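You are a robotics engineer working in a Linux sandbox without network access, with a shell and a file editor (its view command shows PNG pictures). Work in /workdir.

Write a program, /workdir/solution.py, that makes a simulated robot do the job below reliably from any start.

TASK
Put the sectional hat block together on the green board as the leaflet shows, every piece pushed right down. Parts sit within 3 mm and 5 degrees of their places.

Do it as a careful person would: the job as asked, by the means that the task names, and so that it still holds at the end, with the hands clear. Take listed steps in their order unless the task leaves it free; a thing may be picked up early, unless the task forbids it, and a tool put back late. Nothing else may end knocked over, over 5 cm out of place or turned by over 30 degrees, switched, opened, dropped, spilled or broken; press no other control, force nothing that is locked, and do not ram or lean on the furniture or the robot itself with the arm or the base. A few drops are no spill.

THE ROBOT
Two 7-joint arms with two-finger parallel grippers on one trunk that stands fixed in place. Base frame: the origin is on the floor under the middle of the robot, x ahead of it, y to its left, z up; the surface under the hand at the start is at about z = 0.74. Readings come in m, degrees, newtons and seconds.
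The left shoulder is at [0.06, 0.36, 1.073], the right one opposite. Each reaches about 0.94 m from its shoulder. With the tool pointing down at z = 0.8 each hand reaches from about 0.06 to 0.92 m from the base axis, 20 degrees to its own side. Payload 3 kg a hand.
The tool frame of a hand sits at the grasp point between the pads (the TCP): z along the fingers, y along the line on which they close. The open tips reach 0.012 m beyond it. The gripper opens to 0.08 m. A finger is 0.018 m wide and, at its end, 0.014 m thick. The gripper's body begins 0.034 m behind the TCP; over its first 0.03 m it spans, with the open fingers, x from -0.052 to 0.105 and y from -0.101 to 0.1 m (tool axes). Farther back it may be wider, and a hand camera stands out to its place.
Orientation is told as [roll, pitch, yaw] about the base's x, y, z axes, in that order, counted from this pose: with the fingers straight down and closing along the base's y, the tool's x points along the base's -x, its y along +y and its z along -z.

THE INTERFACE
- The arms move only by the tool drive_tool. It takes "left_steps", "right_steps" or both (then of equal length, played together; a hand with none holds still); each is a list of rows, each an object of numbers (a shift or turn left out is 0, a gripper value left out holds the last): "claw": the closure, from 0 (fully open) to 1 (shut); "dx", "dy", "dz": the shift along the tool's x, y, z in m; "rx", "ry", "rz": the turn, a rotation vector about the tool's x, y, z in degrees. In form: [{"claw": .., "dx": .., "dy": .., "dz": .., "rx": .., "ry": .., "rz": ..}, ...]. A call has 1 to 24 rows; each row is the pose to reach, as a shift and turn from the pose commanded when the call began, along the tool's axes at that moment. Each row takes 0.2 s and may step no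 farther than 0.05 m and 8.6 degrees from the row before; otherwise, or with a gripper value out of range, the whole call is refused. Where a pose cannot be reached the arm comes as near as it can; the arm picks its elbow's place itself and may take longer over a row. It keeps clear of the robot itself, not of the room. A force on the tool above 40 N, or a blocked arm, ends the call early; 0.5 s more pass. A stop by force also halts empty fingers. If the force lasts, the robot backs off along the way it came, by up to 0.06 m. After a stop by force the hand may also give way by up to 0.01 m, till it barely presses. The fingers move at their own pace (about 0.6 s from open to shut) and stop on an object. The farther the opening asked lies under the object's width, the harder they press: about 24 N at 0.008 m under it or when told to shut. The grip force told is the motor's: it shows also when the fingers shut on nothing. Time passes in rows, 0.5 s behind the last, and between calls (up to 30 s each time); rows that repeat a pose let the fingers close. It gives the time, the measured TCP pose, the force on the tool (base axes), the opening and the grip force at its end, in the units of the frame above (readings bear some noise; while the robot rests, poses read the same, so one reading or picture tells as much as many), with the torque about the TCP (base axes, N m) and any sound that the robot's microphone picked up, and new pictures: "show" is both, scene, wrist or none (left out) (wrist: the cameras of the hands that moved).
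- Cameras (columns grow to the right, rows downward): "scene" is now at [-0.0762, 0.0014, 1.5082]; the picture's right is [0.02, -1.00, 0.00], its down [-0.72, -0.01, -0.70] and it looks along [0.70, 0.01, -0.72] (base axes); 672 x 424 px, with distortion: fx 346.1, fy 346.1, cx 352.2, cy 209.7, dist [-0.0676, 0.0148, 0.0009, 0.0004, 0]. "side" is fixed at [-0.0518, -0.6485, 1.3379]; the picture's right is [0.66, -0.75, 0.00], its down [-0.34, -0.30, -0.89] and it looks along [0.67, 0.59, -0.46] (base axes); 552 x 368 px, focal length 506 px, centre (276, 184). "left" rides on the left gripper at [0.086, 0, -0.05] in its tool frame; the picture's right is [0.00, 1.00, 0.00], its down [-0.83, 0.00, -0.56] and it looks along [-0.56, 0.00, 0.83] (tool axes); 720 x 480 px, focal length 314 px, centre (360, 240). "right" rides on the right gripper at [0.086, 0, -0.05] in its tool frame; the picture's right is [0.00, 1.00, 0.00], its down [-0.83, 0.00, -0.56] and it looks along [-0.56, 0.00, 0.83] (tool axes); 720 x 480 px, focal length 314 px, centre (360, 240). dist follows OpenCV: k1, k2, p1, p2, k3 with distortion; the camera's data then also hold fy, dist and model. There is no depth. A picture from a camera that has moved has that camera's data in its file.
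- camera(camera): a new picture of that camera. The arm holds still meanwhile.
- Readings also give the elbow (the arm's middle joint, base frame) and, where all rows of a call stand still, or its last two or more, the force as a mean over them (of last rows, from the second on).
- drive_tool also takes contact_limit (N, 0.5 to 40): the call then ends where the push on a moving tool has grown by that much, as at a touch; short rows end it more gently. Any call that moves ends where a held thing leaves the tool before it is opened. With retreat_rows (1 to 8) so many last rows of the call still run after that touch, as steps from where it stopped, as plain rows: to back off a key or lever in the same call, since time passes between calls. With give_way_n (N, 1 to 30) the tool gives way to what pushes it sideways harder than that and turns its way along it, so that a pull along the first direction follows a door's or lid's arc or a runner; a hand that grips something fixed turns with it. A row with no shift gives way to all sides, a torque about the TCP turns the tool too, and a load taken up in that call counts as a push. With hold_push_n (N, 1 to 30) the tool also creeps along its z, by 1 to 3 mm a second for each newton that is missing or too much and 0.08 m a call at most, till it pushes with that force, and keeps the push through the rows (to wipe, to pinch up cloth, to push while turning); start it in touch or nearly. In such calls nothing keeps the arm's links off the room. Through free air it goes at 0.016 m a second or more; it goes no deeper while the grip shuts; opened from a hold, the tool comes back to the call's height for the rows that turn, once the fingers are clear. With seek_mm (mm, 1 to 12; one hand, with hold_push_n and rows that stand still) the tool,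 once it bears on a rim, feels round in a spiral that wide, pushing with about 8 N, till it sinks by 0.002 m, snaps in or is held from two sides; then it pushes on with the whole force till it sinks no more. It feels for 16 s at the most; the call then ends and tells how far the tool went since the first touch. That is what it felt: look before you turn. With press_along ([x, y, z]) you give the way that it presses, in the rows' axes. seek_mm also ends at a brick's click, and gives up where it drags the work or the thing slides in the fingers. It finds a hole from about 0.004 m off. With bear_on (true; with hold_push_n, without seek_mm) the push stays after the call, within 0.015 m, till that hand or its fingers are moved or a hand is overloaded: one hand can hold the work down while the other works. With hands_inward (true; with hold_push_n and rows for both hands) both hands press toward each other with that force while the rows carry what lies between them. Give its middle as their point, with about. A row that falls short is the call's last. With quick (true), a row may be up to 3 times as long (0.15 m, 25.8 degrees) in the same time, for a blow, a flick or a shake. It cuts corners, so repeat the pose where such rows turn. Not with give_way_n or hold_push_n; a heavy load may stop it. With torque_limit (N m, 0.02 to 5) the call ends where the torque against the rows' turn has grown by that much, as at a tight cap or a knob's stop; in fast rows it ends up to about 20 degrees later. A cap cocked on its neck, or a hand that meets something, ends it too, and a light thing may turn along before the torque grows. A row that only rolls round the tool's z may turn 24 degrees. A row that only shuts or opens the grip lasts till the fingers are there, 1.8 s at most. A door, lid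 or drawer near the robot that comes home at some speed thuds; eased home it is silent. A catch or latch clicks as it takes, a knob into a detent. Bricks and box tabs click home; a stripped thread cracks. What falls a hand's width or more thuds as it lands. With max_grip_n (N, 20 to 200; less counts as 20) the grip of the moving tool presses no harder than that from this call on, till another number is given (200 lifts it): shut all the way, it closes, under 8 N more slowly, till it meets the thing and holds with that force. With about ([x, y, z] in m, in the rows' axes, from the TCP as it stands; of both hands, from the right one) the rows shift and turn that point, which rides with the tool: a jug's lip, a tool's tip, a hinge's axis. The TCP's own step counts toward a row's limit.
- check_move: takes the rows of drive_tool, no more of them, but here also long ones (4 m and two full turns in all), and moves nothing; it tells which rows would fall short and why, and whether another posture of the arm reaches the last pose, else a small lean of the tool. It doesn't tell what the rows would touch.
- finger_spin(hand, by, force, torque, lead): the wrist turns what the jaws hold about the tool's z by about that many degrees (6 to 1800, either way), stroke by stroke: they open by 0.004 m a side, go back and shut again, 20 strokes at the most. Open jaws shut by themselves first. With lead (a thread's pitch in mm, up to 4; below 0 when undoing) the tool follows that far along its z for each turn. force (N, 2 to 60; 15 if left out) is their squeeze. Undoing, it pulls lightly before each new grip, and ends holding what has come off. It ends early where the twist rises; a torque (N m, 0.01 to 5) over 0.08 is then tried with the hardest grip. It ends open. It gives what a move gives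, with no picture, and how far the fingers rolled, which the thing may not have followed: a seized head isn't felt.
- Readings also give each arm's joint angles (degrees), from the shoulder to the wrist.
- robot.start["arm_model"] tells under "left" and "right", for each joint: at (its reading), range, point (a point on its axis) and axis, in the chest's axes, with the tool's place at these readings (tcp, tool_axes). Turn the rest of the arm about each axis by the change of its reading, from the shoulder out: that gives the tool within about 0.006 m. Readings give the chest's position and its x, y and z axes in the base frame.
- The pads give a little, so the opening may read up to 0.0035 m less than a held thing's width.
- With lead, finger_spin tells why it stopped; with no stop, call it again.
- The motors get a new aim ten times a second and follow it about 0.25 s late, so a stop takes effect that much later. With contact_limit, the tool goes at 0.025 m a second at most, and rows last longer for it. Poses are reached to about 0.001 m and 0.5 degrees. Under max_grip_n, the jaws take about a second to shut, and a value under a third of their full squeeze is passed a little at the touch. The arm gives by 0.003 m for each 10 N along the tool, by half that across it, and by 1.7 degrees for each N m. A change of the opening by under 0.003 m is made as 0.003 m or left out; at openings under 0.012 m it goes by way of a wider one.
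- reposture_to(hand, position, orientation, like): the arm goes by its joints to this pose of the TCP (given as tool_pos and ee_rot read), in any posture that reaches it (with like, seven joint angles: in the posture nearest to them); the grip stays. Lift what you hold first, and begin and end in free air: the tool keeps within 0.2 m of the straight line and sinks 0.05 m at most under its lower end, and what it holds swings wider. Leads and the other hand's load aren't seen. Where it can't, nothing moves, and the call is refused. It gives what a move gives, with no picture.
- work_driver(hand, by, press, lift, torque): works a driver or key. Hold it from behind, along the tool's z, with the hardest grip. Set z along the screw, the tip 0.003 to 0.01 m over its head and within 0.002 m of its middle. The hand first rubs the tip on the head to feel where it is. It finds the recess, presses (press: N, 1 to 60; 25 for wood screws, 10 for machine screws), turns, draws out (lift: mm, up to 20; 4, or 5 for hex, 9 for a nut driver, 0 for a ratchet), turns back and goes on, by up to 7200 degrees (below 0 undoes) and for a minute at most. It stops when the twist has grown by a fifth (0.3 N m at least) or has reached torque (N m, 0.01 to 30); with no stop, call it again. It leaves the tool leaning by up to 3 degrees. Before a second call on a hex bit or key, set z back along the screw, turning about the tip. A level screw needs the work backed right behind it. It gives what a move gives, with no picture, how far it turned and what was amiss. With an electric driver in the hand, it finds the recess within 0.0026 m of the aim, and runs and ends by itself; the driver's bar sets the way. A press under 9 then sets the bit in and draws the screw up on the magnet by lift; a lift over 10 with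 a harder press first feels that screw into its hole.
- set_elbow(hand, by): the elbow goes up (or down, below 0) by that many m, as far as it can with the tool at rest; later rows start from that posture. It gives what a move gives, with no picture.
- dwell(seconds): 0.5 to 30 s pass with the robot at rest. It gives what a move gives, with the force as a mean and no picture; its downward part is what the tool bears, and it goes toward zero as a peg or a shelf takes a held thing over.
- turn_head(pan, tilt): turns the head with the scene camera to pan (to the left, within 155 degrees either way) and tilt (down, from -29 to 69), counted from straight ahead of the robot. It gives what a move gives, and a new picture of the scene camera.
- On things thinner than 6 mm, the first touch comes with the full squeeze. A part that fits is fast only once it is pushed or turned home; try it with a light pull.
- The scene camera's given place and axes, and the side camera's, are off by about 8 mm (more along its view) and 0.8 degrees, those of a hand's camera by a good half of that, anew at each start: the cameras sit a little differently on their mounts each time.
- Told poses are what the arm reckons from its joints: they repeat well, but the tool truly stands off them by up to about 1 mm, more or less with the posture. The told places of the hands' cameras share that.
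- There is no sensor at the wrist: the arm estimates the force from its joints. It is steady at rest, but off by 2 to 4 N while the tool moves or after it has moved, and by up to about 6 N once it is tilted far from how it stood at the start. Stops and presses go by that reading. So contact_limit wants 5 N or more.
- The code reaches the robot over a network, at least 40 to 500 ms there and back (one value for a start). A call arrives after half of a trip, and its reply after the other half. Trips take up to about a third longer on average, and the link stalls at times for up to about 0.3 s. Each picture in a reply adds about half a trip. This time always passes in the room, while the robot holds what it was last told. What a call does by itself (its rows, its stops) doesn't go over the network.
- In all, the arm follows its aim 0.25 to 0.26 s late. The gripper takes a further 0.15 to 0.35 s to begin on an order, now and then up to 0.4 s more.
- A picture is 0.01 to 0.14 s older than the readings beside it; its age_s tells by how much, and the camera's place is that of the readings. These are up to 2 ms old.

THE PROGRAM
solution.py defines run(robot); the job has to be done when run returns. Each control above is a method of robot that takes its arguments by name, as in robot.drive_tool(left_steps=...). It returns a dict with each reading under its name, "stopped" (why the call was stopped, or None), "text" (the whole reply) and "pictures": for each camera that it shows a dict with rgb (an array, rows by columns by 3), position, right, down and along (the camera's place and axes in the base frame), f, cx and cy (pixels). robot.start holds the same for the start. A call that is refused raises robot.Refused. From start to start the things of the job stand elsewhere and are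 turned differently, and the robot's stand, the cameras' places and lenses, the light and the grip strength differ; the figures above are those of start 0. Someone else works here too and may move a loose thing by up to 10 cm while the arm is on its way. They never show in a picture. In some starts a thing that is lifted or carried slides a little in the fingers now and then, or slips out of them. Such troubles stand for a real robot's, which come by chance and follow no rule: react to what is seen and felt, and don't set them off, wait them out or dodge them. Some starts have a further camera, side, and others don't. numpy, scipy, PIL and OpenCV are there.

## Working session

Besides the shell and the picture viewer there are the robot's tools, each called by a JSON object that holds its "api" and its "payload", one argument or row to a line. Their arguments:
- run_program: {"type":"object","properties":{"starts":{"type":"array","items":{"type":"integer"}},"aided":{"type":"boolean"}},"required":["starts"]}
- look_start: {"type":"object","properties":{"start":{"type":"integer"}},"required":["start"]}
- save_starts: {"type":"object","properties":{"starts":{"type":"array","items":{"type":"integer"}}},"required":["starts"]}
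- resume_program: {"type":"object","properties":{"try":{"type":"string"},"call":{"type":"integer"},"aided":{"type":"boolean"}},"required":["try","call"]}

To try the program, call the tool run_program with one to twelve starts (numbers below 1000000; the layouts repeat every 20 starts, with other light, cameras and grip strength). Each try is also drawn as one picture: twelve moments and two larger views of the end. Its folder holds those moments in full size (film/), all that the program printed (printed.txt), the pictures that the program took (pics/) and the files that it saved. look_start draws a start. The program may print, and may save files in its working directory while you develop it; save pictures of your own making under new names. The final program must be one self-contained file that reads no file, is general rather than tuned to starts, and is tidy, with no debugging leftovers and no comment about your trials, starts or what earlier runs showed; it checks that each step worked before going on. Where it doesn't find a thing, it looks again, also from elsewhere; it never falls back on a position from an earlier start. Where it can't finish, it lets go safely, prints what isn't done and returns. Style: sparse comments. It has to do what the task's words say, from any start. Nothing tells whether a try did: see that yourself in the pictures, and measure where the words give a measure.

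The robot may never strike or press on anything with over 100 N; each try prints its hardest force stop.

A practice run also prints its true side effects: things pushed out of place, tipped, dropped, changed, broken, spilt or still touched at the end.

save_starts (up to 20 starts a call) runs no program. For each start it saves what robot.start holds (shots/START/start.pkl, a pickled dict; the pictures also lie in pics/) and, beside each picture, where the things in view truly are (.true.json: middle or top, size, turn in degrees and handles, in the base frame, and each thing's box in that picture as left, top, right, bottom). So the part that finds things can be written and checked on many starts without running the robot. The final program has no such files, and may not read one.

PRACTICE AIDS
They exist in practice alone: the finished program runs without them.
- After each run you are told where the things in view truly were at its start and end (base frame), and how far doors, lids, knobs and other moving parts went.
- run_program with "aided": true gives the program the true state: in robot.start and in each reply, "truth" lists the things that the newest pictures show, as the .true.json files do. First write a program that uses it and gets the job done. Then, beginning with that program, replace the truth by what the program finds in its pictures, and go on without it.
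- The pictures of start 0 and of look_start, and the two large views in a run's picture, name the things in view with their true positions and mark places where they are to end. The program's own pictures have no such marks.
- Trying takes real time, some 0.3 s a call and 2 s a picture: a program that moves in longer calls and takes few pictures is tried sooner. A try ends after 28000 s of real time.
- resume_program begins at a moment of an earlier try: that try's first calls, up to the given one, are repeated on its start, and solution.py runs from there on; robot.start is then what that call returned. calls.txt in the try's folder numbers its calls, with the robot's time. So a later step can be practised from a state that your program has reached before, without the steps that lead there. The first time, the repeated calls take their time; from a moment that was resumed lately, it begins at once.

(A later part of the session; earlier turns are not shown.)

```bash
cd /workdir && ls -la . src runs && wc -l src/*.py *.py
```

```text
.:
total 124
drwxr-xr-x  8 agent agent  4096 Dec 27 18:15 .
drwxr-xr-x 22 root  root   4096 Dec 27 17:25 ..
-rw-r--r--  1 agent agent  3437 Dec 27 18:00 ba.py
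-rw-r--r--  1 agent agent   485 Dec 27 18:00 cal0.pkl
-rw-r--r--  1 agent agent  1527 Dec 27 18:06 dbg.py
-rw-r--r--  1 agent agent  1192 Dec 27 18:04 dev.py
-rw-r--r--  1 agent agent  4547 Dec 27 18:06 exp1.py
-rw-r--r--  1 agent agent  1940 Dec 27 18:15 exp2.py
-rw-r--r--  1 agent agent  2098 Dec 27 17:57 explib.py
-rw-r--r--  1 agent agent  5348 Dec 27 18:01 fitm.py
-rw-r--r--  1 agent agent   653 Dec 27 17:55 mont.py
drwxr-xr-x  2 agent agent  4096 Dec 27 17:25 pics
-rw-r--r--  1 agent agent   799 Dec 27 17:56 rect.py
drwxr-xr-x  6 agent agent  4096 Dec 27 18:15 runs
drwxr-xr-x 22 agent agent  4096 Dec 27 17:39 shots
-rw-r--r--  1 agent agent 26332 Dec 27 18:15 solution.py
drwxr-xr-x  2 agent agent  4096 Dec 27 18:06 src
drwxr-xr-x  3 agent agent  4096 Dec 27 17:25 start0
-rw-r--r--  1 agent agent  1385 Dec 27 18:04 t2.py
-rw-r--r--  1 agent agent   482 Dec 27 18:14 t3.py
-rw-r--r--  1 agent agent   803 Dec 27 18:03 t_board.py
drwxr-xr-x  2 agent agent  4096 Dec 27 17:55 tmp

runs:
total 24
drwxr-xr-x 6 agent agent 4096 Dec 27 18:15 .
drwxr-xr-x 8 agent agent 4096 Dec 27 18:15 ..
drwxr-xr-x 4 agent agent 4096 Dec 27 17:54 002_start0
drwxr-xr-x 4 agent agent 4096 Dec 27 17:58 003_start0
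drwxr-xr-x 4 agent agent 4096 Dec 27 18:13 004_start1
drwxr-xr-x 4 agent agent 4096 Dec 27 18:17 005_start1

src:
total 44
drwxr-xr-x 2 agent agent 4096 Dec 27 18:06 .
drwxr-xr-x 8 agent agent 4096 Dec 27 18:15 ..
-rw-r--r-- 1 agent agent 1822 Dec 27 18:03 a_geom.py
-rw-r--r-- 1 agent agent 4819 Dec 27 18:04 b_shapes.py
-rw-r--r-- 1 agent agent 9135 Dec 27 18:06 c_view.py
-rw-r--r-- 1 agent agent 2430 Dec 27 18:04 d_fit.py
-rw-r--r-- 1 agent agent 4659 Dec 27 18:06 f_arm.py
   80 src/a_geom.py
   94 src/b_shapes.py
  187 src/c_view.py
   40 src/d_fit.py
  108 src/f_arm.py
   69 ba.py
   27 dbg.py
   20 dev.py
   65 exp1.py
   29 exp2.py
   40 explib.py
   86 fitm.py
   12 mont.py
   17 rect.py
  565 solution.py
   20 t2.py
    9 t3.py
   14 t_board.py
 1482 total
```

```bash
cd /workdir && cat src/a_geom.py src/b_shapes.py
```

```text
"""Builds the sectional hat block on its board with two arms and their hand cameras."""
from itertools import permutations, product

import cv2
import numpy as np
from scipy.ndimage import gaussian_filter1d
from scipy.optimize import least_squares
from scipy.spatial import ConvexHull
from scipy.spatial.transform import Rotation

TABLE_Z = 0.74
BOARD_SIZE = (0.245, 0.27, 0.018)
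CROWN_AXES = (0.074, 0.088)
BRIM_AXES = (0.117, 0.131)
CROWN_HEIGHT = 0.075
BRIM_HEIGHT = 0.024
TOOL_DOWN = np.diag([-1.0, 1.0, -1.0, 1.0])


# Rigid poses are 4 x 4 matrices; lengths are in m and angles in degrees.

def shift(x=0.0, y=0.0, z=0.0):
    pose = np.eye(4)
    pose[:3, 3] = x, y, z
    return pose


def turn(x=0.0, y=0.0, z=0.0):
    pose = np.eye(4)
    pose[:3, :3] = Rotation.from_rotvec([x, y, z], degrees=True).as_matrix()
    return pose


def twist(six):
    return shift(*six[:3]) @ turn(*six[3:])


def untwist(pose):
    return np.r_[pose[:3, 3], Rotation.from_matrix(pose[:3, :3]).as_rotvec(degrees=True)]


def inverse(pose):
    return np.linalg.inv(pose)


def apply(pose, points):
    return np.asarray(points) @ pose[:3, :3].T + pose[:3, 3]


def flat_pose(x, y, z, yaw):
    return shift(x, y, z) @ turn(z=yaw)


def yaw_of(pose):
    return np.degrees(np.arctan2(pose[1, 0] - pose[0, 1], pose[0, 0] + pose[1, 1]))


def tilt_of(pose):
    return np.degrees(np.arccos(np.clip(pose[2, 2], -1, 1)))


def wrap(angle, period=360.0):
    return (angle + period / 2) % period - period / 2


def unit(vectors):
    return vectors / (np.linalg.norm(vectors, axis=-1, keepdims=True) + 1e-12)


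def dots(a, b):
    return (a * b).sum(-1)


def box_corners(xs, ys, zs):
    return np.array(list(product(xs, ys, zs)), float)


def hull_planes(points):
    return np.unique(ConvexHull(points).equations.round(5), axis=0)


class Shape:
    """A kind of piece, as a stack of outlines. Its x points outward from the board's middle,
    and its origin lies under the middle of its bounding box."""

    def __init__(self, name, rings, wood, seats, holes=(), parts=None):
        rings = np.array(rings, float)
        self.name, self.wood, self.seats = name, wood, seats
        self.radius = (rings[..., 0].max() + rings[..., 0].min()) / 2
        self.rings = rings - [self.radius, 0, 0]
        self.corners = self.rings.reshape(-1, 3)
        self.height = self.corners[:, 2].max()
        self.solids = [hull_planes(self.rings[:, part].reshape(-1, 3)) for part in parts or [slice(None)]]
        self.holes = [(x - self.radius, y) for x, y in holes]
        self.points, self.tangents, self.faces = self.sample_edges()

    def sample_edges(self, spacing=0.003):
        """Points along all edges, with the edge's direction and the normals of its two faces."""
        ring, ahead = self.rings, np.roll(self.rings, -1, 1)
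        walls = unit(np.cross(ahead[1:] - ring[:-1], ring[1:] - ahead[:-1]))
        cap = np.tile([0.0, 0.0, 1.0], (1, ring.shape[1], 1))
        faces = np.concatenate([-cap, walls, cap])
        groups = [(ring, ahead, faces[:-1], faces[1:]), (ring[:-1], ring[1:], walls, np.roll(walls, 1, 1))]
        samples = []
        for group in groups:
            for a, b, first, second in zip(*(g.reshape(-1, 3) for g in group)):
                count = max(1, int(np.linalg.norm(b - a) / spacing))
                samples += [(a + (b - a) * (i + 0.5) / count, unit(b - a), first, second) for i in range(count)]
        for (x, y), t in product(self.holes, np.linspace(0, 2 * np.pi, 12, endpoint=False)):
            out = np.array([np.cos(t), np.sin(t), 0])
            samples.append(([x, y, self.height] + HOLE_RADIUS * out, np.cross(out, [0, 0, 1]), [0, 0, 1], -out))
        samples = np.array(samples, float)
        return samples[:, 0], samples[:, 1], samples[:, 2:]

    def visible(self, eye):
        """Indices of the edge points that an eye (in the piece's frame) sees as outline or crease."""
        facing = dots((eye - self.points)[:, None], self.faces) > 0
        crease = dots(self.faces[:, 0], self.faces[:, 1]) < 0.7
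        index = np.nonzero((facing[:, 0] != facing[:, 1]) | (facing.all(1) & crease))[0]
        if len(self.solids) > 1:
            outside = self.points[index] + 0.002 * self.faces[index].sum(1)
            index = index[~hidden(eye, outside, [(planes, np.eye(4)) for planes in self.solids])]
        return index


def brim_rings(inner, outer):
    t = np.linspace(-0.774, 0.774, 13)
    outline = np.vstack([np.c_[outer[0] * np.cos(t), outer[1] * np.sin(t)],
                         np.c_[inner[0] * np.cos(t), -inner[1] * np.sin(t)]])
    return [np.c_[outline, np.full(len(outline), z)] for z in (0, BRIM_HEIGHT)]


def crown_rings(axes, outline, shoulder=0.014):
    """Outlines of a cut from the crown, whose top edge is rounded; outline(a, b, z) gives one."""
    levels = [(0, 0)] + [(CROWN_HEIGHT - shoulder * (1 - np.sin(t)), shoulder * (1 - np.cos(t)))
                         for t in np.linspace(0, np.pi / 2, 5)]
    return [[(x, y, z) for x, y in outline(axes[0] - inset, axes[1] - inset, z)] for z, inset in levels]


def arc(a, b, half_angle, count):
    return [(a * np.cos(t), b * np.sin(t)) for t in np.linspace(-half_angle, half_angle, count)]


def end_outline(a, b, _):
    return arc(a, b, np.arccos(0.03 / a), 17)


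def side_outline(a, b, z):
    inner = 0.0185 + 0.006 * z / CROWN_HEIGHT
    return [(inner, -0.0229)] + arc(a, b, np.arcsin(0.0229 / b), 5) + [(inner, 0.0229)]


def slip_outline(a, b, _):
    return [(x, side * b * np.sqrt(1 - (x / a) ** 2))
            for x, side in ((0.0235, -1), (0.0295, -1), (0.0295, 1), (0.0235, 1))]


def wedge_rings():
    return [[(x, -0.0228, z), (x, 0.0228, z), (-x, 0.0228, z), (-x, -0.0228, z)]
            for x, z in ((0.018, 0), (0.024, CROWN_HEIGHT))]


HOLE_RADIUS = 0.006
BRIM_PARTS = [list(range(i, i + 4)) + list(range(22 - i, 26 - i)) for i in (0, 3, 6, 9)]
LONG_BRIM = Shape("long brim piece", brim_rings((0.076, 0.09), BRIM_AXES), "light", (0, 180),
                  [(0.0885, -0.042), (0.0885, 0.042)], BRIM_PARTS)
SHORT_BRIM = Shape("short brim piece", brim_rings((0.09, 0.076), BRIM_AXES[::-1]), "dark", (-90, 90),
                   [(0.1015, -0.0365), (0.1015, 0.0365)], BRIM_PARTS)
END = Shape("crown end piece", crown_rings(CROWN_AXES[::-1], end_outline), "light", (90, -90))
SIDE = Shape("crown side piece", crown_rings(CROWN_AXES, side_outline), "light", (0, 180))
WEDGE = Shape("crown wedge", wedge_rings(), "dark", (0,))
SLIP = Shape("sizing slip", crown_rings(CROWN_AXES[::-1], slip_outline), "red", (90, -90))
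LEAFLET_ORDER = (LONG_BRIM, SHORT_BRIM, END, SIDE, WEDGE, SLIP)
```

```bash
cd /workdir && cat src/c_view.py src/d_fit.py
```

```text
class View:
    """One picture with its camera; pose is the told one until a mount correction is put on."""

    def __init__(self, picture, mount=None):
        self.rgb = picture["rgb"].astype(np.float32)
        u, _, vt = np.linalg.svd(np.column_stack([picture[k] for k in ("right", "down", "along")]))
        self.told = shift(*picture["position"])
        self.told[:3, :3] = u @ vt
        self.pose = self.told if mount is None else self.told @ mount
        self.focal = np.array([picture["f"], picture.get("fy", picture["f"])])
        self.centre = np.array([picture["cx"], picture["cy"]]) - 0.5
        self.radial = picture.get("dist", (0.0, 0.0))[:2]
        self.clear = np.ones(self.rgb.shape[:2], np.float32)
        self.tool = None
        self.solids = []

    def project(self, points, pose=None):
        pose = self.pose if pose is None else pose
        local = (points - pose[:3, 3]) @ pose[:3, :3]
        ray = np.clip(local[..., :2] / np.maximum(local[..., 2:], 1e-3), -3, 3)
        r2 = (ray ** 2).sum(-1, keepdims=True)
        return ray * (1 + self.radial[0] * r2 + self.radial[1] * r2 ** 2) * self.focal + self.centre

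    def sample(self, image, pixels):
        pixels = pixels.astype(np.float32)
        return cv2.remap(image, pixels[..., 0], pixels[..., 1], cv2.INTER_LINEAR)

    def is_clear(self, pixels):
        return self.sample(self.clear, pixels[None])[0] > 0.99

    def mask_out(self, points, margin):
        outline = cv2.convexHull(self.project(points).round().astype(np.int32))
        cv2.fillConvexPoly(self.clear, outline, 0)
        cv2.polylines(self.clear, [outline], True, 0, 2 * margin)

    def profiles(self, image, pixels, normals, steps):
        """Image values along each normal, averaged over a short stretch of the edge."""
        along = np.stack([normals[:, 1], -normals[:, 0]], 1)[:, None]
        line = pixels[:, None] + steps[None, :, None] * normals[:, None]
        return sum(self.sample(image, line + k * along) for k in (-1.5, 0, 1.5)) / 3


def plane_grid(low, high, z, step):
    xs, ys = (np.arange(low[i], high[i], step) for i in (0, 1))
    return np.stack(np.meshgrid(xs, ys, [z], indexing="ij"), -1)[:, :, 0]


def best_peaks(response, steps, reach):
    """Per row, the place and height of the best local peak, near ones preferred."""
    left, mid, right = response[:, :-2], response[:, 1:-1], response[:, 2:]
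    away = np.abs(steps[1:-1]) / np.reshape(reach, (-1, 1))
    merit = np.where((mid > left) & (mid >= right) & (away <= 1), mid * (1 - 0.6 * away ** 2), 0)
    rows, k = np.arange(len(mid)), merit.argmax(1)
    a, b, c = left[rows, k], mid[rows, k], right[rows, k]
    fine = np.clip((a - c) / (2 * (a - 2 * b + c) - 1e-9), -0.5, 0.5)
    return steps[k + 1] + fine * (steps[1] - steps[0]), np.where(merit[rows, k] > 0, b, 0)


def image_normals(view, points, tangents):
    pixels = view.project(points)
    along = unit(view.project(points + 1e-3 * tangents) - pixels)
    return pixels, np.stack([-along[:, 1], along[:, 0]], 1)


def board_lines():
    """Points and directions on the white outline that is painted on the board."""
    points, tangents = [], []
    t = np.linspace(0, 2 * np.pi, 120, endpoint=False)
    for a, b in (CROWN_AXES, BRIM_AXES):
        points.append(np.c_[a * np.cos(t), b * np.sin(t)])
        tangents.append(np.c_[-a * np.sin(t), b * np.cos(t)])
    strokes = [((-0.06, y), (0.06, y), 20) for y in (-0.03, -0.023, 0.023, 0.03)]
    strokes += [((x, -0.017), (x, 0.017), 8) for x in (-0.018, 0.018)]
    for corner in np.array(list(product((-1, 1), repeat=2))) / np.sqrt(2):
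        strokes.append((corner * np.add(CROWN_AXES, 0.005), corner * np.add(BRIM_AXES, -0.005), 8))
    for start, end, count in strokes:
        points.append(np.linspace(start, end, count))
        tangents.append(np.tile(np.subtract(end, start), (count, 1)))
    return tuple(np.pad(a, ((0, 0), (0, 1))) for a in (np.vstack(points), unit(np.vstack(tangents))))


LINE_POINTS, LINE_TANGENTS = board_lines()


def search_board(view, low, high, step=0.002):
    """Coarse pose of the board in one picture, and how well its white lines match there."""
    grid = plane_grid(np.subtract(low, 0.14), np.add(high, 0.14), TABLE_Z + BOARD_SIZE[2], step)
    pixels = view.project(grid)
    grey = np.log(view.sample(view.rgb.mean(2), pixels) + 20)
    valid = cv2.erode(view.sample(view.clear, pixels), np.ones((7, 7))) > 0.99
    ridge = cv2.morphologyEx(grey, cv2.MORPH_TOPHAT, np.ones((7, 7), np.uint8))
    ridge = cv2.GaussianBlur(np.minimum(ridge, 0.4) * valid, (0, 0), 1.0)
    ridge += np.random.default_rng(0).normal(0, 0.01, ridge.shape).astype(np.float32)
    half = int(0.14 / step)
    best = (-1.0, None)
    for yaw in range(-90, 90, 4):
        stencil = np.zeros((2 * half + 1,) * 2, np.float32)
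        cells = (apply(turn(z=yaw), LINE_POINTS)[:, :2] / step).round().astype(int) + half
        stencil[cells[:, 0], cells[:, 1]] = 1
        match = cv2.matchTemplate(ridge, cv2.GaussianBlur(stencil, (0, 0), 1.5), cv2.TM_CCOEFF_NORMED)
        _, score, _, (j, i) = cv2.minMaxLoc(match)
        if score > best[0]:
            best = (score, flat_pose(*grid[i + half, j + half], yaw))
    return best


def match_lines(view, board, reach, solids=()):
    """The outline's points that are found in the picture, with their pixels and normals."""
    points = apply(board, LINE_POINTS)
    pixels, normals = image_normals(view, points, LINE_TANGENTS @ board[:3, :3].T)
    steps = np.arange(-reach - 6, reach + 6, 0.5)
    grey = np.log(view.profiles(view.rgb, pixels, normals, steps).mean(2) + 30)
    offset, height = best_peaks(-gaussian_filter1d(grey, 3.2, axis=1, order=2) * 10, steps, reach)
    seen = view.is_clear(pixels) & ~hidden(view.pose[:3, 3], points, [*solids, *view.solids])
    found = seen & (height > 0.05)
    return LINE_POINTS[found], (pixels + offset[:, None] * normals)[found], normals[found]


def hidden(eye, points, solids):
    """Which points have one of the convex solids (planes, pose) between them and the eye."""
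    blocked = np.zeros(len(points), bool)
    for planes, pose in solids:
        back = inverse(pose)
        start, ends = apply(back, eye), apply(back, points)
        gap = planes[:, :3] @ start + planes[:, 3]
        rate = (ends - start) @ planes[:, :3].T
        cut = -gap / np.where(np.abs(rate) < 1e-9, 1e-9, rate)
        enter = np.where(rate < 0, cut, 0).max(1)
        leave = np.where(rate >= 0, cut, 1).min(1)
        blocked |= enter < leave - 0.002 / np.linalg.norm(ends - start, axis=1)
    return blocked


def calibrate(views, board, solids=()):
    """Fits the camera's mount and the board's pose to several pictures of the board."""
    guess = np.r_[np.zeros(6), board[:3, 3], yaw_of(board)]
    spread = np.r_[0.004, 0.004, 0.008, [0.5] * 3, 0.1, 0.1, 0.0007, 20.0]
    prior = np.r_[np.zeros(6), board[:2, 3], TABLE_Z + BOARD_SIZE[2], yaw_of(board)]
    matches = []
    for view in views:
        _, seen = search_board(view, board[:2, 3] - 0.035, board[:2, 3] + 0.035)
        seen = seen @ turn(z=180 * round((yaw_of(board) - yaw_of(seen)) / 180))
        for reach in (8, 5, 3, 2):
            seen = fit_board(view, seen, reach, solids)
        matches.append(match_lines(view, seen, 2, solids))

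    def misfit(x):
        mount, pose = twist(x[:6]), flat_pose(*x[6:])
        parts = [dots(v.project(apply(pose, p), v.told @ mount) - q, n) for v, (p, q, n) in zip(views, matches)]
        return np.concatenate(parts)

    def cost(x, scale):
        error = misfit(x)
        return np.r_[0.2 * error / np.sqrt(1 + np.abs(error) / scale), (x - prior) / spread]

    for scale in (5.0, 0.7):
        guess = least_squares(cost, guess, args=(scale,), x_scale="jac").x
    share = (np.abs(misfit(guess)) < 1.5).sum() / (len(views) * len(LINE_POINTS))
    return twist(guess[:6]), flat_pose(*guess[6:]), share


def solve_step(rows, errors, weights, offset, spread):
    """One damped least-squares step for a pose that stands offset from its prior."""
    scaled = rows * spread
    normal = scaled.T @ (scaled * weights[:, None]) + np.eye(6)
    return spread * np.linalg.solve(normal, -scaled.T @ (weights * errors) - offset / spread)


def pose_rows(view, pose, points, normals):
    """How far points move along their image normals per unit of twist in the pose's frame."""
    world = apply(pose, points)
    base = view.project(world)
    slope = np.stack([dots(view.project(world + 1e-5 * pose[:3, i]) - base, normals) for i in range(3)], 1) / 1e-5
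    return np.c_[slope, np.cross(points, slope) * np.pi / 180]


def fit_board(view, board, reach, solids=()):
    points, pixels, normals = match_lines(view, board, reach, solids)
    start, spread = board, np.array([0.01, 0.01, 0.01, 1, 1, 3])
    for _ in range(4):
        errors = dots(view.project(apply(board, points)) - pixels, normals)
        weights = 1 / (1 + (4 * errors / reach) ** 2)
        rows = pose_rows(view, board, points, normals)
        board = board @ twist(solve_step(rows, errors, weights, untwist(inverse(start) @ board), spread))
    return board


def match_edges(view, shape, pose, reach, solids):
    """Looks for the piece's visible edges within reach (m) of where the pose puts them."""
    eye = view.pose[:3, 3]
    index = shape.visible(apply(inverse(pose), eye))
    points = apply(pose, shape.points[index])
    pixels, normals = image_normals(view, points, shape.tangents[index] @ pose[:3, :3].T)
    seen = view.is_clear(pixels) & ~hidden(eye, points, solids) if len(index) else []
    if np.sum(seen) < 5:
        return None
    index, points, pixels, normals = index[seen], points[seen], pixels[seen], normals[seen]
    reach = np.clip(reach * view.focal[0] / np.linalg.norm(points - eye, axis=1), 1.5, 25)
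    steps = np.arange(-reach.max() - 3, reach.max() + 3, 0.5)
    colours = view.profiles(view.rgb, pixels, normals, steps)
    slope = gaussian_filter1d(colours, 2.0, axis=1, order=1) * 2
    tint = slope - slope.mean(2, keepdims=True)
    level = colours.mean((1, 2))[:, None] + 25
    offset, height = best_peaks(np.sqrt(slope.mean(2) ** 2 + 2 * (tint ** 2).sum(2)) / level, steps, reach)
    return (shape.points[index], pixels + offset[:, None] * normals, normals,
            np.clip((height - 0.012) / 0.04, 0, 1), reach)


def fit_piece(shape, pose, views, spread, reaches, solids=(), prior=None):
    """Draws the pose onto the edges in the views. spread says how free each of its six
    components is. Returns the pose and the share of the edges that the pictures bear out."""
    prior, spread, support = pose if prior is None else prior, np.asarray(spread, float), 0.0
    for reach in reaches:
        matches = [(view, match_edges(view, shape, pose, reach, [*solids, *view.solids])) for view in views]
        matches = [(view, *match) for view, match in matches if match]
        if not matches:
            return pose, 0.0
        strength, width = (np.concatenate([m[k] for m in matches]) for k in (4, 5))
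        rows = np.vstack([pose_rows(view, pose, p, n) for view, p, _, n, _, _ in matches])
        for _ in range(4):
            errors = np.concatenate([dots(view.project(apply(pose, p)) - q, n) for view, p, q, n, _, _ in matches])
            weights = 0.5 * strength / (1 + (errors / np.maximum(0.25 * width, 0.5)) ** 2)
            pose = pose @ twist(solve_step(rows, errors, weights, untwist(inverse(prior) @ pose), spread))
        support = np.mean(strength * np.exp(-0.5 * (errors / 1.0) ** 2))
    return pose, support
```

```bash
cd /workdir && cat src/f_arm.py dbg.py dev.py mont.py
```

```text
class Trouble(Exception):
    """A step did not work out."""


def stance(yaw=0.0, pitch=0.0, roll=0.0):
    """Tool orientation; a positive pitch raises the hand camera."""
    return turn(z=yaw) @ turn(y=pitch) @ turn(x=roll) @ TOOL_DOWN


def finger_corners(opening):
    """Convex pieces of both fingers, in the tool frame."""
    pieces = []
    for side in (-1, 1):
        inner = opening / 2
        pad = box_corners((-0.009, 0.009), side * (inner + np.array([0, 0.014])), (-0.008, 0.012))
        root = box_corners((-0.0105, 0.0105), side * (inner + np.array([0.006, 0.026])), (-0.034,))
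        pieces += [pad, np.vstack([pad[pad[:, 2] < 0], root])]
    return pieces


class Arm:
    def __init__(self, robot, side):
        self.robot, self.side = robot, side
        self.sign = 1 if side == "left" else -1
        self.mount = np.eye(4)
        self.board = None
        self.read(robot.start)
        self.camera = inverse(self.pose) @ View(robot.start["pictures"][side]).told
        model = robot.start["arm_model"][side]
        self.shoulder = np.add(robot.start["chest position"], model["point"][0])

    def read(self, reply):
        roll, pitch, yaw = reply[self.side + "_ee_rot"]
        self.pose = shift(*reply[self.side + "_tool_pos"]) @ stance(yaw, pitch, roll)
        self.force = np.array(reply[self.side + "_force"])
        self.opening = reply[self.side + "_opening"]
        self.reply = reply

    def angles(self, pose):
        """Yaw, pitch and roll, with the yaw on the branch that the last joint can reach."""
        roll, pitch, yaw = Rotation.from_matrix((pose @ TOOL_DOWN)[:3, :3]).as_euler("xyz", degrees=True)
        middle = self.bearing(pose) - 45 * self.sign
        return np.array([middle + wrap(yaw - middle), pitch, roll])

    def bearing(self, pose):
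        x, y = pose[:2, 3] - self.shoulder[:2]
        return np.degrees(np.arctan2(y, x))

    def drive(self, poses, opening=None, **options):
        """Plays the poses as rows; tells whether the call ran through without a stop."""
        back = inverse(self.pose)
        rows = [dict(zip(("dx", "dy", "dz", "rx", "ry", "rz"), untwist(back @ p).tolist())) for p in poses]
        if opening is not None:
            for row in rows:
                row["claw"] = float(np.clip(1 - opening / 0.08, 0, 1))
        self.read(self.robot.drive_tool(**{self.side + "_steps": rows}, **options))
        return not self.reply["stopped"]

    def path(self, goal, step, spin=8.0):
        start, end = (np.r_[p[:3, 3], self.angles(p)] for p in (self.pose, goal))
        change = end - start
        count = int(max(np.linalg.norm(change[:3]) / step, np.linalg.norm(change[3:]) / spin * 1.1)) + 1
        shares = np.arange(1, count + 1) / count
        if count > 2:
            shares = np.r_[0.4, np.arange(1, count), count - 0.4, count] / count
        return [shift(*x[:3]) @ stance(*x[3:]) for x in start + shares[:, None] * change]

    def is_at(self, goal, within=0.004, degrees=2.0):
        error = untwist(inverse(self.pose) @ goal)
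        return np.linalg.norm(error[:3]) < within and np.linalg.norm(error[3:]) < degrees

    def move(self, goal, step=0.035, opening=None, **options):
        """Goes straight to the goal; tells whether it arrived."""
        misses = 0
        while misses < 3:
            poses = self.path(goal, step)
            if not self.drive(poses[:20], opening, **options):
                return False
            if self.is_at(goal) and len(poses) <= 20:
                return True
            misses += not self.is_at(poses[:20][-1])
        return False

    def settle(self, goal):
        """Takes out what is left of the tracking error."""
        for _ in range(4):
            if self.is_at(goal, 0.0003, 0.15):
                break
            self.drive([goal, goal])

    def grip(self, opening):
        self.drive([self.pose] * 2, opening)

    def look(self):
        view = View(self.robot.camera(camera=self.side)["pictures"][self.side], self.mount)
        view.tool = view.told @ inverse(self.camera)
        for corners in finger_corners(self.opening):
            grown = corners + 0.0015 * np.sign(corners - corners.mean(0))
            view.solids.append((hull_planes(grown), view.tool))
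        return view

    def viewpoint(self, target, distance, yaw=0.0, pitch=0.0):
        """The tool pose from which the camera sees the target in the part clear of the fingers."""
        pose = stance(yaw, pitch)
        sight = pose[:3, :3] @ [-np.sin(np.radians(22)), 0, np.cos(np.radians(22))]
        return shift(*(target - distance * sight - pose[:3, :3] @ self.camera[:3, 3])) @ pose


import pickle
OFF={'long brim piece':90,'short brim piece':0,'crown end piece':0,'crown side piece':90,'crown wedge':90,'sizing slip':0}
SH={s.name:s for s in LEAFLET_ORDER}
def truth_pose(t): return flat_pose(t['centre'][0],t['centre'][1],t['foot_top_z'][0],t['yaw']+OFF[t['name']])
def fmt(p):
    u=untwist(inverse(flat_pose(*p[:3,3],yaw_of(p)))@p)
    return '(%.1f %.1f %.1f) yaw %.1f tilt %.1f %.1f'%(*(p[:3,3]*1000),yaw_of(p),u[3],u[4])
def mm(u): return np.round(np.array(u)*[1e3,1e3,1e3,1,1,1],2).tolist()
SHOTS=[]
def snap(arm,tag,**kw):
    r=arm.robot.camera(camera=arm.side); pic=r['pictures'][arm.side]
    class F: 
        def camera(s,camera): return r
    rob=arm.robot; arm.robot=F(); v=arm.look(); arm.robot=rob
    SHOTS.append(dict(pic=pic,tag=tag,side=arm.side,mount=arm.mount,tool=v.tool,opening=arm.opening,truth=r.get('truth'),board=arm.board,**kw))
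    v.truth=r.get('truth')
    return v
def st(arm):
    r=arm.reply; snd=[l for l in r['text'].split('\n') if not l.startswith(('left','right','chest','head','time'))]
    return 'p %s F %s T %s open %.1f t %.1f %s'%((arm.pose[:3,3]*1000).round(1).tolist(),r[arm.side+'_force'],r[arm.side+'_ft_torque'],arm.opening*1000,r['time_s'],snd or '')
def calib(arm,board):
    V=[]
    for yaw,pitch,d in ((0,-12,.25),(-75,10,.25),(-150,12,.27),(0,10,.3)):
        arm.move(arm.viewpoint(board[:3,3],d,yaw*arm.sign,pitch)); V.append(snap(arm,'cal'))
    arm.mount,arm.board,sh=calibrate(V,board)
    print(arm.side,mm(untwist(arm.mount)),fmt(arm.board),sh)
import glob,pickle,time,json
exec(''.join(open(f).read() for f in sorted(glob.glob('/workdir/src/*.py'))))
from mont import mont
OFF={'long brim piece':90,'short brim piece':0,'crown end piece':0,'crown side piece':90,'crown wedge':90,'sizing slip':0}
SH={s.name:s for s in LEAFLET_ORDER}
def truth_pose(t): return flat_pose(t['centre'][0],t['centre'][1],t['foot_top_z'][0],t['yaw']+OFF[t['name']])
def fmt(p): 
    u=untwist(inverse(flat_pose(*p[:3,3],yaw_of(p)))@p)
    return '(%.1f %.1f %.1f) yaw %.1f tilt %.1f %.1f'%(*(p[:3,3]*1000),yaw_of(p),u[3],u[4])
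def mm(u): return np.round(np.array(u)*[1e3,1e3,1e3,1,1,1],2)
def draw(view,items,scale=2,gamma=0.8):
    im=(255*(view.rgb[...,::-1]/255)**gamma).astype(np.uint8)
    im=cv2.resize(im,None,fx=scale,fy=scale,interpolation=cv2.INTER_CUBIC)
    for shape,pose in items:
        if shape is None: P=apply(pose,LINE_POINTS)
        elif isinstance(shape,np.ndarray): P=apply(pose,shape)
        else: P=apply(pose,shape.points[shape.visible(apply(inverse(pose),view.pose[:3,3]))])
        for u in (view.project(P)+.5)*scale-.5:
            cv2.circle(im,tuple(np.round(u*16).astype(int)),16,(255,255,0),-1,cv2.LINE_AA,4)
    return im
import sys,cv2,numpy as np
def mont(ims,out,cols=2,rot=True,scale=1):
    ims=[cv2.resize(i[::-1,::-1] if rot else i,None,fx=scale,fy=scale,interpolation=cv2.INTER_CUBIC if scale>1 else cv2.INTER_AREA) for i in ims]
    h=max(i.shape[0] for i in ims); w=max(i.shape[1] for i in ims)
    rows=(len(ims)+cols-1)//cols
    M=np.zeros((rows*h,cols*w,3),np.uint8)
    for k,i in enumerate(ims):
        if i.ndim==2: i=np.dstack([i]*3)
        M[k//cols*h:k//cols*h+i.shape[0],k%cols*w:k%cols*w+i.shape[1]]=i
    cv2.imwrite(out,M)
if __name__=='__main__':
    mont([cv2.imread(f) for f in sys.argv[4:]],sys.argv[1],int(sys.argv[2]),True,float(sys.argv[3]))
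```

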